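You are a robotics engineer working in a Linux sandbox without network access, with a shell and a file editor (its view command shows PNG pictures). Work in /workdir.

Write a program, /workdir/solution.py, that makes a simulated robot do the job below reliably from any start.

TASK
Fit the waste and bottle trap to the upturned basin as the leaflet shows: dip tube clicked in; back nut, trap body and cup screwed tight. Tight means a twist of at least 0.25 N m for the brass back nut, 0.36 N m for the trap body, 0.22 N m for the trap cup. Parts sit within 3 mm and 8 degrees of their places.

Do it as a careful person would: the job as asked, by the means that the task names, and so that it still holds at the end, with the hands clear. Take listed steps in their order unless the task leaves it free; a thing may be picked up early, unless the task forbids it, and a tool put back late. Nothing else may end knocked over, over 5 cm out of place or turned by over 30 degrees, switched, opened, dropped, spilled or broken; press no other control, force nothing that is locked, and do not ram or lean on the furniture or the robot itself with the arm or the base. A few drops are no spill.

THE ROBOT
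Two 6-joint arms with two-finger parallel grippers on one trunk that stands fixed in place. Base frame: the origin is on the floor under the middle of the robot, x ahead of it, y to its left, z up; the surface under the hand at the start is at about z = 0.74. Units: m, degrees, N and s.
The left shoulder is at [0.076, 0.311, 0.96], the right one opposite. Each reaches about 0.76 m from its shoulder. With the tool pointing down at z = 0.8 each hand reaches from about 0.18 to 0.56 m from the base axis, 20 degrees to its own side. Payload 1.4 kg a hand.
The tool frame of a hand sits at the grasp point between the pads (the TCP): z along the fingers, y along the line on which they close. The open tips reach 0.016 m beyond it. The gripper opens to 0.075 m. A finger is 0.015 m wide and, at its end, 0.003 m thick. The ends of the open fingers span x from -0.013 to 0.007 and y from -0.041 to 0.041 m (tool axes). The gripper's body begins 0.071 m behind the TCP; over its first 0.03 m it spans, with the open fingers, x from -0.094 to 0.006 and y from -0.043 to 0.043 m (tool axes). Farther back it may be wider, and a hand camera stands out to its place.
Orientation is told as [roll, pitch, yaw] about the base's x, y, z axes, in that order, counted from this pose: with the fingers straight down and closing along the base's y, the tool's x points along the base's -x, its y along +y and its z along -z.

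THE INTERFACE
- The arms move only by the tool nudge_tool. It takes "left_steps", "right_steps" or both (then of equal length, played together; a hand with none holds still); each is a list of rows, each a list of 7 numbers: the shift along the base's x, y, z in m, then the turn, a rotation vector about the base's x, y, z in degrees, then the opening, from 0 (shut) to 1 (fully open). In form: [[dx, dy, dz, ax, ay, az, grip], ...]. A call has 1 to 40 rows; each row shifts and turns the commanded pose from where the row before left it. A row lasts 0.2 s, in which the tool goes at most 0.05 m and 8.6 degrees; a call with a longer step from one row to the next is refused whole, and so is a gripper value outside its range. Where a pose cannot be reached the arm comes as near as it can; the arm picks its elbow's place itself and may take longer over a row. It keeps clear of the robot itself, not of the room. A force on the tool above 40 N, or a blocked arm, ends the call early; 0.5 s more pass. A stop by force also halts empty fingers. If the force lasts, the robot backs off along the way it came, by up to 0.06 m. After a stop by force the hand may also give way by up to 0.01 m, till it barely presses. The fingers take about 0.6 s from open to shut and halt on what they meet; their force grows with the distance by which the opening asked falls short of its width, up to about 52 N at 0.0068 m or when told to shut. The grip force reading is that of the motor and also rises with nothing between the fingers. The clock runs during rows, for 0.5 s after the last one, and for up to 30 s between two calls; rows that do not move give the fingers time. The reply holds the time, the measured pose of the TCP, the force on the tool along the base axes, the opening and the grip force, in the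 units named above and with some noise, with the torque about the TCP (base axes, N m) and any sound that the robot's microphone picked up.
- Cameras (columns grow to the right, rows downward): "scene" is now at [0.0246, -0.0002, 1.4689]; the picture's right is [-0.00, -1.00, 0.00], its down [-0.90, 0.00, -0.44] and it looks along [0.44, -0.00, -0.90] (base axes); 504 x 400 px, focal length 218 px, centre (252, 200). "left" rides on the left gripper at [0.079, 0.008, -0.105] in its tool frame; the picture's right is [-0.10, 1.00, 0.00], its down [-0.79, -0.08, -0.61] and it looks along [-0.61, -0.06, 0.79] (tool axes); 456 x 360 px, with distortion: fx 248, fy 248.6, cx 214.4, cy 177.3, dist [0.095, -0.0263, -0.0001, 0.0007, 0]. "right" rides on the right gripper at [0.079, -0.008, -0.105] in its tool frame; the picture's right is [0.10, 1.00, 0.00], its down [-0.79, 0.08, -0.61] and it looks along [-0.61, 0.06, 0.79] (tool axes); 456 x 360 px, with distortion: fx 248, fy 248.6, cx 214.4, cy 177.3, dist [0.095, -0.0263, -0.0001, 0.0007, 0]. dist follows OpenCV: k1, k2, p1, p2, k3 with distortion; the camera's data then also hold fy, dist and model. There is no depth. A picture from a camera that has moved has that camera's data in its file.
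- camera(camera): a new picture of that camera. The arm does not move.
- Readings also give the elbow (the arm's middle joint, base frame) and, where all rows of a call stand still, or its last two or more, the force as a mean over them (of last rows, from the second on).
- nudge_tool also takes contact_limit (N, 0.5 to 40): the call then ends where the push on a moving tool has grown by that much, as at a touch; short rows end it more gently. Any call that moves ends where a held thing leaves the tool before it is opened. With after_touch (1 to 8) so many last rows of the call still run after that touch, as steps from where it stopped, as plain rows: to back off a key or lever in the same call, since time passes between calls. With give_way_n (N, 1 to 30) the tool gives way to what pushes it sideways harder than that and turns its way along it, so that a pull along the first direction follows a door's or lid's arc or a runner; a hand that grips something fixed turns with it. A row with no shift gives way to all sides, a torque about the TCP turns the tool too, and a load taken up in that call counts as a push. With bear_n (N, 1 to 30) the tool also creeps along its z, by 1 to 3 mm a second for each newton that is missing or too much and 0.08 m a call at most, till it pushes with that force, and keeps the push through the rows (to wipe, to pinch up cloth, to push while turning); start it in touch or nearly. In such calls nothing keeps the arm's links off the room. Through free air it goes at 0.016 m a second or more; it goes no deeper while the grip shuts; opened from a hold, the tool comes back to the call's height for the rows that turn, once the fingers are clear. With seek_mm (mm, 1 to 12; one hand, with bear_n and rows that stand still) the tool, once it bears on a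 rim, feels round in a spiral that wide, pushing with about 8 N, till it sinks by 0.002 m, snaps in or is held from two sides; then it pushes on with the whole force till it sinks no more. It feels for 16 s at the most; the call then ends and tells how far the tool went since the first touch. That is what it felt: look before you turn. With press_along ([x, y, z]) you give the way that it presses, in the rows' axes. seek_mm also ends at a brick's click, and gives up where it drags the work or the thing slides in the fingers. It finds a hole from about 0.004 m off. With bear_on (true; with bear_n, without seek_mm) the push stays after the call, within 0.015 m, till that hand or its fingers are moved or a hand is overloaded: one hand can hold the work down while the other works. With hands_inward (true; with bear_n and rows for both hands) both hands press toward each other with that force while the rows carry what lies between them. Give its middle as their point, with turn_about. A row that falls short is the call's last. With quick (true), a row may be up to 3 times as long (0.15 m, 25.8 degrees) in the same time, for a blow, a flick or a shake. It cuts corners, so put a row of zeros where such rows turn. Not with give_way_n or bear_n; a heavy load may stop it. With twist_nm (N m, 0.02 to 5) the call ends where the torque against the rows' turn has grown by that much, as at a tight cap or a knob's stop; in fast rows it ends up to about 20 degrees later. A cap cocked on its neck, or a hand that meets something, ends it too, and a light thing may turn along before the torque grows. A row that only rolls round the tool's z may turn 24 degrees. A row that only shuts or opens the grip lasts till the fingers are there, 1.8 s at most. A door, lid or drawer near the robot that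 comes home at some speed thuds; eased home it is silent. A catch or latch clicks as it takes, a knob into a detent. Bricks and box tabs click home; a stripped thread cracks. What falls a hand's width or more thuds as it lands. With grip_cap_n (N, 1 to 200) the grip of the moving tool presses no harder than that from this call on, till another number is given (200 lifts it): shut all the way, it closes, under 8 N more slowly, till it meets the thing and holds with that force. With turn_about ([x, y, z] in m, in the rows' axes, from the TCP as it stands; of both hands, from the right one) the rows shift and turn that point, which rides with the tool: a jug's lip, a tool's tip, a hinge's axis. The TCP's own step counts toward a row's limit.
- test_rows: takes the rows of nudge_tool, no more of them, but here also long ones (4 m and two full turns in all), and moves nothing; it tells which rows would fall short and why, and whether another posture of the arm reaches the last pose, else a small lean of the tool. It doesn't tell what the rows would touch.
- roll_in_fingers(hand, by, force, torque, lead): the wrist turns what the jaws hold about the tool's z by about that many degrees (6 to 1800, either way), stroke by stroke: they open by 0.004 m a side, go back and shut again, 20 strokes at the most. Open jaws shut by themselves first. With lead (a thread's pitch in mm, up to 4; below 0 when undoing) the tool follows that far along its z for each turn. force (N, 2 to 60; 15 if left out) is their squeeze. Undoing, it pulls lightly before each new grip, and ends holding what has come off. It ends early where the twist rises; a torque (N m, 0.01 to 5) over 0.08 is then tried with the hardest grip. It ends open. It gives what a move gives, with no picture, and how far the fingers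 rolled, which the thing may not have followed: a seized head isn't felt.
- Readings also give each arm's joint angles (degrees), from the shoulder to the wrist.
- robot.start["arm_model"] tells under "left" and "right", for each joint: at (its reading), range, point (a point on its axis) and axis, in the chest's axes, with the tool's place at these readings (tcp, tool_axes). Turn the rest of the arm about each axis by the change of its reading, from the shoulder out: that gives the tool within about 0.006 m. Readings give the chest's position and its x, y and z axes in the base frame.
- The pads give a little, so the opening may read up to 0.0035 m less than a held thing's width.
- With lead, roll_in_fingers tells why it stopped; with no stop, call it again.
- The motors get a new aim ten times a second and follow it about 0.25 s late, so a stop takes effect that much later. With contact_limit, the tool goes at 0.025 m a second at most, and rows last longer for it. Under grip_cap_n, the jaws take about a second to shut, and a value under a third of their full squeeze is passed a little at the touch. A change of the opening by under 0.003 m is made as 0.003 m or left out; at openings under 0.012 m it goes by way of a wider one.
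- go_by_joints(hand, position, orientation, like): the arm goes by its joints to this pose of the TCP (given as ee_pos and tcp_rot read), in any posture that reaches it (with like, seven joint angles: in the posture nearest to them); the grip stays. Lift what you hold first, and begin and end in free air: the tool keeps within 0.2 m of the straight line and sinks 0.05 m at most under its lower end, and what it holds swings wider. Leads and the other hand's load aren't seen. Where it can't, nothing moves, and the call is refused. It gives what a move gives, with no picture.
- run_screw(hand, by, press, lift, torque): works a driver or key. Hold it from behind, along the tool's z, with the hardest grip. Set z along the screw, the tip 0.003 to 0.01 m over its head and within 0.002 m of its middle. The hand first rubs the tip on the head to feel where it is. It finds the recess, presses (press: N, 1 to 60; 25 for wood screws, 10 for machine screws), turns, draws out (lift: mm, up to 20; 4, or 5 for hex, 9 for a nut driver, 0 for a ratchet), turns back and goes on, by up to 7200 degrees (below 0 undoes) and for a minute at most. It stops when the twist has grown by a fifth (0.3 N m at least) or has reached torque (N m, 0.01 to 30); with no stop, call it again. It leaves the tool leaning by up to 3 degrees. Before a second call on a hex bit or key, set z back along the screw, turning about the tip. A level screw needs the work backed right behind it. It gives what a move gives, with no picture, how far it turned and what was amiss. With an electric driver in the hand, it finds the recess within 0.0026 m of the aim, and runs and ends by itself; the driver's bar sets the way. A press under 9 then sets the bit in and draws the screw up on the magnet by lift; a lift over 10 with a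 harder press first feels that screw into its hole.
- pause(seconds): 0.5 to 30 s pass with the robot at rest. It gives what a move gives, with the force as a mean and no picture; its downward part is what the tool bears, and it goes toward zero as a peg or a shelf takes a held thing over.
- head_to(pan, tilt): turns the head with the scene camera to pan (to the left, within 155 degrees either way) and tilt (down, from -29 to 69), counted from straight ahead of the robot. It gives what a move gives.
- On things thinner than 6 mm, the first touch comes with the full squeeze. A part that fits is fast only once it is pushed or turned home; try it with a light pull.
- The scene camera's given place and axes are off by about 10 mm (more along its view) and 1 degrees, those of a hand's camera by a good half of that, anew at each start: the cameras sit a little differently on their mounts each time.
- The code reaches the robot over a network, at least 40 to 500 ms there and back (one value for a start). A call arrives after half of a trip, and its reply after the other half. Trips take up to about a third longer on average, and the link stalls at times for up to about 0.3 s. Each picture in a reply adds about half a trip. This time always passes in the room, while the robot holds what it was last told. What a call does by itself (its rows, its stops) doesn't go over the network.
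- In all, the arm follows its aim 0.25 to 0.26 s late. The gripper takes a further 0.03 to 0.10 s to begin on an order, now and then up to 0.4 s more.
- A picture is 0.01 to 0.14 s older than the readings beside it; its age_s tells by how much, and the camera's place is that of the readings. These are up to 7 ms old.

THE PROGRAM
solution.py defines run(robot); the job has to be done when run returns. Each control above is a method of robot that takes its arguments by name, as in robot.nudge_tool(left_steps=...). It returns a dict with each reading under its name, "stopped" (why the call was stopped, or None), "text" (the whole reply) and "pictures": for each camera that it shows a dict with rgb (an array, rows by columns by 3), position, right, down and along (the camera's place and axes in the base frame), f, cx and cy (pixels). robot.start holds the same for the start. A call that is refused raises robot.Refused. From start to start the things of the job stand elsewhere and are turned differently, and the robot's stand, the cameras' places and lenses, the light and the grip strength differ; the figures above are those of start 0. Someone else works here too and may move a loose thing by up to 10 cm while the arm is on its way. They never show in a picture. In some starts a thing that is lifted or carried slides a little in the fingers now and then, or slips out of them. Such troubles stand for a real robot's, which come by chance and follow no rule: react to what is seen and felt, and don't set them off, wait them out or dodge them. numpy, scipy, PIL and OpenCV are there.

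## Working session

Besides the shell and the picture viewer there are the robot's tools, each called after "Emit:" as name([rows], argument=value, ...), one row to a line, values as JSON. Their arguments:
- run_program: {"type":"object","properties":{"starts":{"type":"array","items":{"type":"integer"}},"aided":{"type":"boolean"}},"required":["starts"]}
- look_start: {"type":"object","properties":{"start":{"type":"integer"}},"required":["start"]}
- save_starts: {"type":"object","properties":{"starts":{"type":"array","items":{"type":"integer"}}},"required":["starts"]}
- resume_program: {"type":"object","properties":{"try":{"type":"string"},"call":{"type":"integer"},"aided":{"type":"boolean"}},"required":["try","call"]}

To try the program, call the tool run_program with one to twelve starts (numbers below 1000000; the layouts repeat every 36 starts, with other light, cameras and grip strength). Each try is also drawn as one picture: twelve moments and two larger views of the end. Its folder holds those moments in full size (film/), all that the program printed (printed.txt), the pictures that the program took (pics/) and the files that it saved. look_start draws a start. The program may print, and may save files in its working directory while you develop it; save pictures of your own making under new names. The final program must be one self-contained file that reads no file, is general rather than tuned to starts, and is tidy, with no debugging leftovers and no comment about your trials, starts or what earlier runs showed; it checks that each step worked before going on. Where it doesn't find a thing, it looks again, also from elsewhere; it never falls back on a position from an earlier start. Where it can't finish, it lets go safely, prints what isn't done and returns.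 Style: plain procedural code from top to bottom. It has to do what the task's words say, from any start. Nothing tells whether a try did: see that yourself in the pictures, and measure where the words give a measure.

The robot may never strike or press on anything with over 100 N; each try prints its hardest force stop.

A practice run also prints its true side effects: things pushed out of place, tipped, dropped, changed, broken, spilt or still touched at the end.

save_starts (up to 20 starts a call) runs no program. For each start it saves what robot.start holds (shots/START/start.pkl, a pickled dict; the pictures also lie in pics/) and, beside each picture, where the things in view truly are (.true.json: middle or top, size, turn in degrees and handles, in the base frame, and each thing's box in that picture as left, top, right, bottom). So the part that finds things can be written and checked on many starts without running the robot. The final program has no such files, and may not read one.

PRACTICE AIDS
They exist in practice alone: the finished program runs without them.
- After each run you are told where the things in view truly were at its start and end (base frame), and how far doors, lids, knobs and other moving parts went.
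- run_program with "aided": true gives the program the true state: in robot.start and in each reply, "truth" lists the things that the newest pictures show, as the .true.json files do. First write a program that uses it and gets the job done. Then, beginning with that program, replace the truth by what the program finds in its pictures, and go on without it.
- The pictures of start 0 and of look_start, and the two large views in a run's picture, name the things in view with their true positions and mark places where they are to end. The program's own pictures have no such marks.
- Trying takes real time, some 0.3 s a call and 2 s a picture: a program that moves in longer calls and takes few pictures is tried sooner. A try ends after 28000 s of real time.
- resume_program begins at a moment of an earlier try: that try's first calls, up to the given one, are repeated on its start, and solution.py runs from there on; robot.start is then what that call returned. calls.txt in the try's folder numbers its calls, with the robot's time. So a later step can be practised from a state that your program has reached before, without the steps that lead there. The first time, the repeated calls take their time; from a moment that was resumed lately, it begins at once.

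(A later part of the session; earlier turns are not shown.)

```bash
cd /workdir; cat > ex.sh <<'E'
#!/bin/bash
# ex.sh RUN from-regex lines [exclude] [width] [skip]
R=$(ls -d /workdir/runs/$1* | tail -1); awk "/$2/{f=1} f" $R/log.txt | grep -vE "^== retry|way score|${4:-^zzz}" | sed -E 's/ +/ /g; s/approached as far as the arm can//; s/np.float32//g; s/the fingers//' | cut -c1-${5:-100} | tail -n +${6:-1} | head -${3:-30}
E
chmod +x ex.sh; ./ex.sh 073_start0 '== nut' 30; echo; ./ex.sh 073_start2 '== nut' 9; echo; ./ex.sh 073_start2 '== red' 14; echo; ./ex.sh 073_start4 '== first' 18
```

```text
== nut call 148 t362
 plan nut right cost 4/1 tilt -30 hd -116 -> [260.0 -100.0] up
 seen 58 nut 0.59 0.84 raw z 753.9 lean 1.9 [203.9 -7.9 743.9] {off -4 -3 4 y-32/51}
 plan nut right cost 5/3 tilt -20 hd -102 -> [440.0 -300.0] up
 seen 59 nut 0.62 0.85 raw z 752.5 lean 2.3 [204.8 -8.8 744.3] {off -3 -4 5 y-32/66}
 plan nut right cost 6/4 tilt -10 hd -27 -> [440.0 -300.0] up
 seen 60 nut 0.69 0.81 raw z 742.4 lean 0.3 [203.7 -8.2 740.9] {off -4 -3 1 y-32/87}
 plan nut right cost 10/8 tilt -15 hd -66 -> [440.0 -300.0] up
 seen 61 nut 0.47 0.90 raw z 742.9 lean 1.4 [208.9 -9.0 740.3] {off 1 -4 1 y-32/86}
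 seen 62 nut 0.62 0.78 raw z 741.0 lean 0.8 [204.9 -8.2 740.2] {off -3 -3 1 y-32/88}
 OFF [-0.5 1.4 2.8] [ 0.2 1.3 0.4 -1.4 0.8 1.1]
 held 63 0.66 [-0.5 -0.5 -0.4] tip 0.9 w 52.0 
 held 64 0.74 [-0.3 0.0 -0.0] tip 1.4 w 52.0 
 !! c174 stopped in row 18 (right hand): the held thing left the tool
 held 65 0.51 [0.0 -0.5 0.1] tip 2.9 w 40.5 
 TROUBLE the nut slipped out of 
 find again nut
 seen 66 nut 0.65 1.00 raw z 747.5 lean 3.4 [439.6 -299.4 740.9] {off -10 -1 1 y-30/38}
 plan nut right cost 0/0 tilt 20 hd 8
 seen 67 nut 0.70 0.98 raw z 737.3 lean 0.8 [443.0 -300.7 738.8] {off -7 -3 -1 y-30/32}
 seen 68 nut 0.73 0.98 raw z 736.4 lean 1.0 [443.0 -299.8 737.8] {off -7 -2 -2 y-30/31}
 held 69 0.66 [-1.3 -0.3 1.1] tip 1.2 w 52.0 
 held 70 0.61 [-0.3 0.0 0.4] tip 0.4 w 52.0 
 waste 70 right 0.85 0.85 [3.1 0.2 -1.2] z 871.7 raw 868.4 b 0.23
 !! c191 stopped in row 11 (right hand): the held thing left the tool
 held 71 0.00 [0.0 0.0 0.0] tip 0.0 w 28.4 unseen
 TROUBLE the nut slipped out of 
 waste 72 right 1.00 1.00 [-1.0 1.5 0.5] z 872.2 raw 870.1 b 0.27
 seated nut 72 False 0.36 [1.3 -8.1 -0.2] lean 3.6 {-17 -182 745 t0 y69} ((0.0036172867), (-0.061449
 waste 73 right 1.00 1.00 [0.2 -0.8 -0.8] z 871.4 raw 869.1 b 0.26

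== nut call 143 t370
 plan nut right cost 1/0 tilt 25 hd -6
 seen 55 nut 0.69 0.98 raw z 739.8 lean 0.7 [435.2 -457.5 739.8] {off -8 -6 0 y179/-1}
 seen 56 nut 0.70 0.98 raw z 739.6 lean 0.6 [435.1 -457.8 739.8] {off -8 -6 0 y179/-1}
 held 57 0.56 [-1.6 0.1 0.7] tip 0.6 w 51.9 
 !! c153 stopped in row 20 (right hand): the held thing left the tool
 held 58 0.15 [2.5 0.4 -1.8] tip 15.5 w 22.0 unseen
 TROUBLE the nut slipped out of 
 find again nut

== red call 349 t901
 plan red left cost 7/5 tilt 30 hd 19
 seen 90 red 0.59 1.00 raw z 755.1 lean 0.7 [604.8 304.6 754.3] {off -2 -1 1 y-65/19}
 seen 91 red 0.51 1.00 raw z 754.7 lean 0.5 [603.4 306.0 754.2] {off -4 0 1 y-65/19}
 held 92 0.09 [-3.9 1.1 -4.3] tip 15.5 w 22.3 unseen
 TROUBLE the red slipped out of 
 find again red
board [534.3 329.5 740.0] 115 0.07
 seen 94 red 0.68 1.00 raw z 752.2 lean 1.2 [606.4 310.6 753.7] {off -2 2 0 y-66/0}
 plan red left cost 13/11 tilt 30 hd -21
 seen 95 red 0.61 1.00 raw z 754.5 lean 1.7 [608.1 309.1 754.2] {off 0 0 1 y-66/-20}
 seen 96 red 0.63 1.00 raw z 752.7 lean 1.1 [606.3 308.6 753.2] {off -2 -0 -0 y-66/-20}
 held 97 0.08 [-3.0 1.3 -1.8] tip 0.9 w 22.0 unseen
 TROUBLE the red slipped out of 

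== first rubber call 32 t84
 plan first rubber right cost 7/0 tilt 40 hd 9
 seen 15 first rubber 0.47 1.00 raw z 762.1 lean 3.1 [271.6 300.2 755.1] {off -1 2 1 y-115/79}
 plan first rubber right cost 8/2 tilt 40 hd -1
 seen 16 first rubber 0.73 1.00 raw z 757.5 lean 1.4 [268.4 297.4 755.5] {off -5 -1 2 y-115/68}
 seen 17 first rubber 0.71 1.00 raw z 755.7 lean 1.0 [268.4 298.2 754.5] {off -5 0 1 y-115/68}
 held 18 0.63 [4.3 0.2 2.1] tip 1.5 w 45.8 
 held 19 0.66 [-0.3 -0.3 0.6] tip 0.7 w 45.8 
 waste 19 right 1.00 1.00 [-5.4 -0.3 -1.5] z 871.4 raw 870.0 b 0.11
 truly {1 -2 875 t1 y-151}
 held 20 0.57 [0.0 -0.2 -0.0] tip 0.2 w 45.8 
 waste 20 right 0.71 0.35 [-0.2 1.8 2.8] z 874.2 raw 874.2 b 0.11
 spy 21 lined {1 -1 876 t1 y-151} foot 877.0
 lowered, held up 3.2 w 45.8
 spy 22 step 3.5 {3 -1 855 t9 y-169} foot 851.7
 held 23 0.41 [1.0 -3.5 -1.1] tip 10.7 w 57.9 
 truly {2 1 867 t9 y-157}
 held 24 0.46 [-0.3 2.2 -1.6] tip 1.6 w 57.9 
```

```bash
cd /workdir; ./ex.sh 073_start6 '== tube' 34 'viewpoint|seen'; echo; ./ex.sh 073_start0 '== tube' 26 'viewpoint|seen'; echo; ./ex.sh 073_start2 '== tube' 12 'viewpoint' 130
```

```text
== tube call 639 t1670
 plan tube right cost 3/1 tilt 40 hd 48 -> [320.0 -20.0] up
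 find again tube
 plan tube right cost 4/1 tilt 30 hd 47 -> [320.0 -20.0] up
 held 137 0.54 [-2.1 -0.5 -0.2] tip 1.4 w 31.2 
 plan tube left cost 1/0 tilt 25 hd -5
 plan tube left cost 1/0 tilt 25 hd -4
 held 141 0.78 [-1.1 -0.1 -1.5] tip 0.5 w 31.2 
 held 142 0.77 [0.1 0.2 0.0] tip 0.3 w 31.2 
 stack 142 0.70 258 [0.2 2.5 0.1] raw [-0.7 2.8 0.1] lean 1.0
 OFF [-7.8 0.5 -3.8] [-0.5 0.6 -0.5 0.6 0.5 0.2]
 truly {-32 3 945 t69 y-55}
 stack 143 0.26 155 [0.0 0.0 0.0] raw [-0.3 -0.8 0.1] lean 0.4
 OFF [-1.7 0.6 -2.4] [-0.4 -0.3 -0.7 -0.3 0.5 0.4]
 truly {-27 3 947 t70 y-55}
 stack 144 0.25 147 [0.0 0.0 0.0] raw [0.4 -0.7 0.6] lean 0.7
 spy 145 lined {-26 2 948 t70 y-55} foot 886.8
 lowered, held up 6.5 w 31.2
 TROUBLE the tube does not go down
 stack 147 0.68 258 [0.8 -1.5 0.3] raw [-0.5 -1.0 1.1] lean 0.8
 truly {-23 2 949 t70 y-54}
 stack 148 0.28 144 [0.0 0.0 0.0] raw [0.6 1.3 0.8] lean 1.2
 spy 149 lined {-23 0 951 t69 y-54} foot 888.8
 lowered, held up 6.1 w 31.2
 TROUBLE the tube does not go down
 held 151 0.31 [37.1 5.3 -34.2] tip 43.0 w 31.2 
 stack 151 0.62 247 [-0.0 0.4 -0.1] raw [-1.5 1.0 0.8] lean 0.8
 held 152 0.34 [0.6 0.2 0.0] tip 0.7 w 31.2 
 stack 152 0.01 47 [0.0 0.0 0.0] raw [45.6 -2.9 178.8] lean 26.5
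 find stack again
 stack 153 0.68 243 [-3.3 -4.0 -1.6] raw [-3.3 -5.2 -1.4] lean 0.5
 held 154 0.32 [-3.1 0.2 3.8] tip 3.7 w 31.2 
 stack 154 0.00 0 [0.0 0.0 0.0] raw [-8.9 9.4 -0.9] lean 1.8
 find stack again

== tube call 714 t1808
 plan tube right cost 6/1 tilt -40 hd 95 -> [280.0 -160.0] up
 held 184 0.78 [1.4 -0.4 -1.3] tip 0.9 w 31.3 
 held 185 0.78 [-0.2 0.0 0.2] tip 0.2 w 31.3 
 plan tube left cost 1/0 tilt 25 hd -1
 plan tube left cost 1/0 tilt 25 hd -1
 held 189 0.78 [-2.3 0.4 -2.2] tip 0.4 w 31.3 
 held 190 0.61 [5.7 -0.1 -1.1] tip 2.3 w 31.1 
 stack 190 0.78 268 [-0.5 1.6 -2.1] raw [0.5 0.6 -4.4] lean 0.5
 truly {1 0 926 t1 y-57}
 held 191 0.60 [1.1 -0.0 0.3] tip 1.3 w 31.1 
 stack 191 0.77 174 [1.1 -0.1 0.9] raw [0.8 -0.0 0.9] lean 0.2
 spy 192 lined {2 1 929 t0 y-58} foot 889.4
 lowered, held up 5.6 w 31.1
 TROUBLE the tube does not go down
 held 193 0.77 [0.3 -0.1 0.1] tip 0.9 w 31.1 
 held 194 0.76 [-0.0 -0.1 0.1] tip 0.2 w 31.1 
 stack 194 0.79 255 [0.5 1.2 -0.7] raw [1.1 0.6 -2.6] lean 0.7
 truly {3 3 930 t1 y-57}
 held 195 0.67 [2.7 0.2 -2.3] tip 1.3 w 31.1 
 stack 195 0.79 170 [-0.6 -0.9 -0.5] raw [-1.0 -0.9 -0.5] lean 0.4
 OFF [-1.6 1.3 -2.7] [-0.2 0.3 0.7 0.2 0.1 0.6]
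 truly {-26 10 947 t68 y-88}
 stack 196 0.49 183 [-0.3 -0.5 0.1] raw [-0.7 -0.6 0.1] lean 0.4
 spy 197 lined {-26 8 952 t69 y-89} foot 887.6
 lowered, held up 5.6 w 30.9

== tube call 650 t1689
 plan tube right cost 53/45 tilt 46 hd -22 -> [500.0 -260.0] up
 seen 145 tube 0.74 0.95 raw z 756.1 lean 89.4 [732.9 -87.2 756.1] {off -3 -8 0 y-94/175}
 seen 146 tube 0.61 0.93 raw z 755.1 lean 90.0 [735.7 -86.5 755.1] {off -1 -7 0 y-94/175}
 OFF [-12.6 1.1 0.7] [ 0.6 1.4 -1.4 1.4 1.4 -0.1]
 TROUBLE the hand does not get down to the tube
 plan tube right cost 59/50 tilt 46 hd -22 -> [500.0 -260.0] up
 seen 147 tube 0.72 0.96 raw z 758.2 lean 89.8 [733.5 -83.5 758.2] {off -1 -4 0 y-94/175}
 seen 148 tube 0.67 0.95 raw z 755.5 lean 89.9 [734.2 -86.8 755.5] {off -2 -7 0 y-94/175}
 OFF [-11.4 1.4 0.7] [ 0.6 1.4 -1.4 1.4 1.4 0. ]
 TROUBLE the hand does not get down to the tube
 plan tube right cost 65/56 tilt 46 hd -22 -> [500.0 -260.0] up
```

```bash
cd /workdir; ./ex.sh 073_start4 '== white' 22 'viewpoint|seen .* white 0.[6-9]' 105 5; echo; ./ex.sh 073_start0 '== blue' 44 'viewpoint|stack' 95
```

```text
 plan white right cost 18/12 tilt 40 hd 11
 held 79 0.44 [-0.7 0.0 -0.4] tip 0.4 w 57.8 
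 held 80 0.32 [6.6 -0.1 -4.5] tip 39.2 w 57.8 
 waste 80 right 1.00 1.00 [-1.0 2.2 -1.5] z 870.6 raw 869.0 b 0.25
 held 81 0.43 [-1.6 -0.1 -0.3] tip 2.7 w 57.8 ((0.0040843487), (-0.09137106))
 waste 81 right 0.10 0.31 [0.0 0.0 0.0] z 870.6 raw 870.1 b 0.25
 find stack again
 waste 82 right 0.98 0.98 [-1.6 -3.7 -0.5] z 870.0 raw 866.7 b 0.25
 held 83 0.45 [0.4 -0.2 1.0] tip 1.2 w 57.8 ((0.0022335052), (-0.25442553))
 waste 83 right 0.11 0.31 [0.0 0.0 0.0] z 870.0 raw 869.9 b 0.25
 find stack again
 waste 84 right 1.00 1.00 [-0.5 -0.2 0.1] z 870.2 raw 866.0 b 0.26
 held 85 0.44 [0.5 0.3 -1.0] tip 1.1 w 57.8 ((0.00032162666), (-0.12283373))
 waste 85 right 0.00 0.00 [0.0 0.0 0.0] z 870.2 raw 858.7 b 0.26
 find stack again
 waste 86 right 0.98 0.98 [-0.4 -0.2 0.4] z 870.6 raw 867.1 b 0.26
 held 87 0.44 [0.6 0.3 -1.2] tip 1.0 w 57.8 ((0.0004069805), (-0.12373638))
 waste 87 right 0.40 0.35 [0.0 0.0 0.0] z 870.6 raw 866.8 b 0.26
 find stack again
 waste 88 right 1.00 1.00 [0.1 0.0 0.3] z 870.9 raw 866.8 b 0.27
 TROUBLE the waste does not stay where it is seen
 held 89 0.40 [0.5 0.1 1.1] tip 2.0 w 57.8 

== blue call 967 t2708
 plan blue left cost 1/1 tilt 20 hd 73
 seen 251 blue 0.87 1.00 raw z 752.6 lean 0.3 [429.1 420.4 753.3] {off -15 7 -1 y-88/89}
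 seen 252 blue 0.92 1.00 raw z 752.5 lean 0.3 [429.6 418.8 752.8] {off -14 6 -1 y-88/89}
 held 253 0.00 [0.0 0.0 0.0] tip 0.0 w 33.2 unseen
 TROUBLE the blue slipped out of 
 find again blue
board [388.4 339.7 740.0] 92 0.16
 seen 255 blue 0.95 1.00 raw z 752.6 lean 0.9 [426.9 418.8 753.8] {off -13 6 -0 y-85/0}
 plan blue left cost 9/8 tilt 20 hd 23
 seen 256 blue 0.87 1.00 raw z 755.0 lean 0.6 [425.8 421.1 754.5] {off -14 8 1 y-85/41}
 seen 257 blue 0.86 1.00 raw z 753.0 lean 0.7 [424.9 420.0 753.2] {off -15 7 -1 y-85/41}
 !! c994 stopped in row 6 (left hand): the held thing left the tool
 held 258 0.82 [4.0 -0.2 2.3] tip 1.1 w 32.6 
 held 259 0.93 [-0.3 -0.0 0.4] tip 0.3 w 32.6 
 truly {-3 -1 960 t1 y-147}
 held 260 0.92 [0.4 -0.0 -0.6] tip 0.4 w 32.6 
 spy 261 lined {-1 1 962 t1 y-147} foot 960.6
 lowered, held up 4.3 w 33.0
 TROUBLE the blue does not go down
 held 262 0.92 [0.1 0.0 -0.1] tip 1.4 w 32.6 
 held 263 0.89 [0.2 0.0 -0.5] tip 0.3 w 32.6 
 truly {1 0 960 t0 y-148}
 held 264 0.94 [0.2 -0.0 -0.1] tip 0.2 w 32.6 
 spy 265 lined {2 -1 960 t1 y-148} foot 959.8
 !! c1017 heard: pop
 lowered, held up 2.5 w 33.0
 TROUBLE the blue did not go over
 held 266 0.08 [-12.2 -2.3 -9.1] tip 22.2 w 33.0 unseen
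 TROUBLE the blue slipped out of 
 seated blue 267 False 0.34 [-9.2 6.2 -6.9] lean 2.8 {-11 4 926 t37 y-161} ((-0.16805959), (-0.
 seated blue 268 False 0.43 [-6.3 1.5 -11.1] lean 1.7 {-11 4 926 t37 y-161} ((0.00019931793), (
 seated blue 269 False 0.42 [-8.8 4.8 -5.8] lean 0.8 {-11 4 926 t37 y-161} ((-0.11102319), (-0.
 find again blue
 seen 270 blue 0.79 1.00 raw z 924.3 lean 34.7 [398.8 42.0 924.3] {off -5 -2 -0 y-161/5}
 plan blue left cost 0/0 tilt 54 hd 2
 seen 271 blue 0.84 1.00 raw z 924.4 lean 36.1 [396.1 42.0 924.4] {off -8 -2 -0 y-161/-42}
 seen 272 blue 0.86 1.00 raw z 924.3 lean 36.4 [397.4 44.5 924.3] {off -7 1 -0 y-161/-42}
 truly {-9 4 927 t38 y-165}
 held 273 0.86 [-2.6 -0.1 -1.6] tip 0.7 w 58.5 
 !! c1041 stopped in row 6 (left hand): the held thing left the tool
 held 274 0.21 [-15.9 -2.8 -8.7] tip 22.7 w 36.4 unseen
 TROUBLE the blue slipped out of 
 seated blue 275 False 0.18 [0.1 0.1 0.5] lean 0.3 {1 -8 941 t47 y-172} None
```

```bash
cd /workdir; python3 dev/show.py 073_start4 3 1.3 130 79 80 81; cp dev/z.png dev/z1.png; python3 dev/show.py 073_start0 4 1.5 85 260r 261r 265r 266r; python3 -c "
import cv2,numpy as np
a,b=cv2.imread('dev/z1.png'),cv2.imread('dev/z.png');w=max(a.shape[1],b.shape[1])
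cv2.imwrite('dev/z.png',np.vstack([cv2.copyMakeBorder(x,0,0,0,w-x.shape[1],0) for x in(a,b)]))"
```

```text
(no output)
```

View /workdir/dev/z.png

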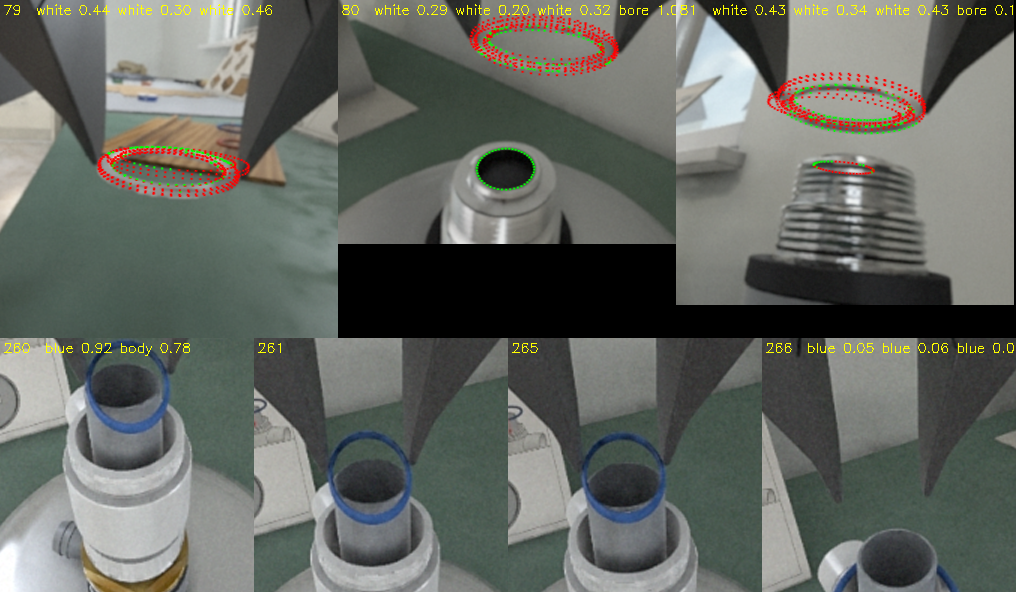

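```bash
cd /workdir; python3 dev/show.py 073_start2 4 1.5 85 91r 92r 96r 97r; cp dev/z.png dev/z1.png; python3 dev/show.py 073_start0 4 1.5 85 252r 253r 257r 258r; python3 -c "
import cv2,numpy as np
a,b=cv2.imread('dev/z1.png'),cv2.imread('dev/z.png');w=max(a.shape[1],b.shape[1])
cv2.imwrite('dev/z.png',np.vstack([cv2.copyMakeBorder(x,0,0,0,w-x.shape[1],0) for x in(a,b)]))"; ./ex.sh 073_start2 '== red' 14 'board|find' 100 12; grep -hE "^  held .* w (2[0-9]|3[2-6])\.[0-9]" runs/06[39]*/log.txt runs/07[0-3]*/log.txt | wc -l
```

```text
 TROUBLE the red slipped out of 
 seen 99 red 0.66 1.00 raw z 756.6 lean 0.9 [593.0 316.8 754.4] {off -3 1 1 y-38/0}
 plan red left cost 12/10 tilt 30 hd -2
 seen 100 red 0.60 1.00 raw z 754.6 lean 1.7 [593.8 316.3 754.2] {off -2 0 1 y-38/0}
 seen 101 red 0.43 1.00 raw z 751.8 lean 2.7 [591.6 316.2 752.9] {off -4 0 -1 y-38/0}
 held 102 0.00 [0.0 0.0 0.0] tip 0.0 w 21.5 unseen
 TROUBLE the red slipped out of 
 seen 104 red 0.64 1.00 raw z 752.5 lean 1.6 [597.0 320.1 753.8] {off -2 1 0 y-40/0}
 plan red left cost 12/10 tilt 30 hd 18
 seen 105 red 0.55 1.00 raw z 755.4 lean 2.0 [597.6 317.5 754.4] {off -1 -1 1 y-40/19}
 seen 106 red 0.58 1.00 raw z 753.9 lean 2.1 [598.2 319.7 754.0] {off -1 1 1 y-40/19}
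 held 107 0.53 [5.9 0.1 -1.6] tip 1.5 w 20.9 
 held 108 0.41 [0.6 0.8 -0.4] tip 0.2 w 20.9 
 stack 108 0.57 93 [-0.9 2.7 -0.6] raw [-1.6 3.3 -0.1] lean 1.0
92
```

View /workdir/dev/z.png

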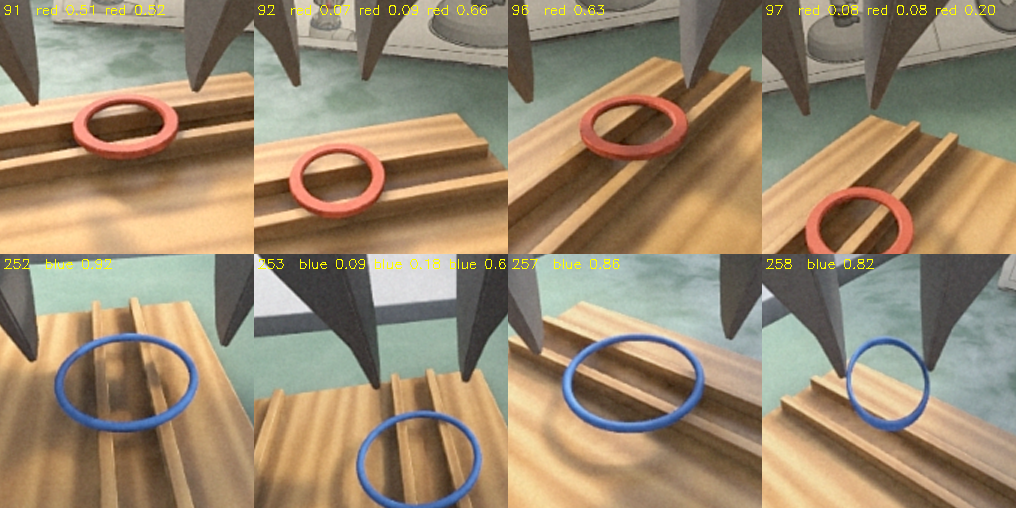

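```bash
cd /workdir; wc -l src/*.py; ls runs | tail -8
```

```text
    62 src/devtools.py
   302 src/s1_arm.py
   445 src/s2_vision.py
   156 src/s3_room.py
   358 src/s4_find.py
   215 src/s5_grasp.py
   221 src/s6_handle.py
   385 src/s7_fit.py
   117 src/s9_run.py
  2261 total
072_start0
072_start2
072_start4
072_start6
073_start0
073_start2
073_start4
073_start6
```

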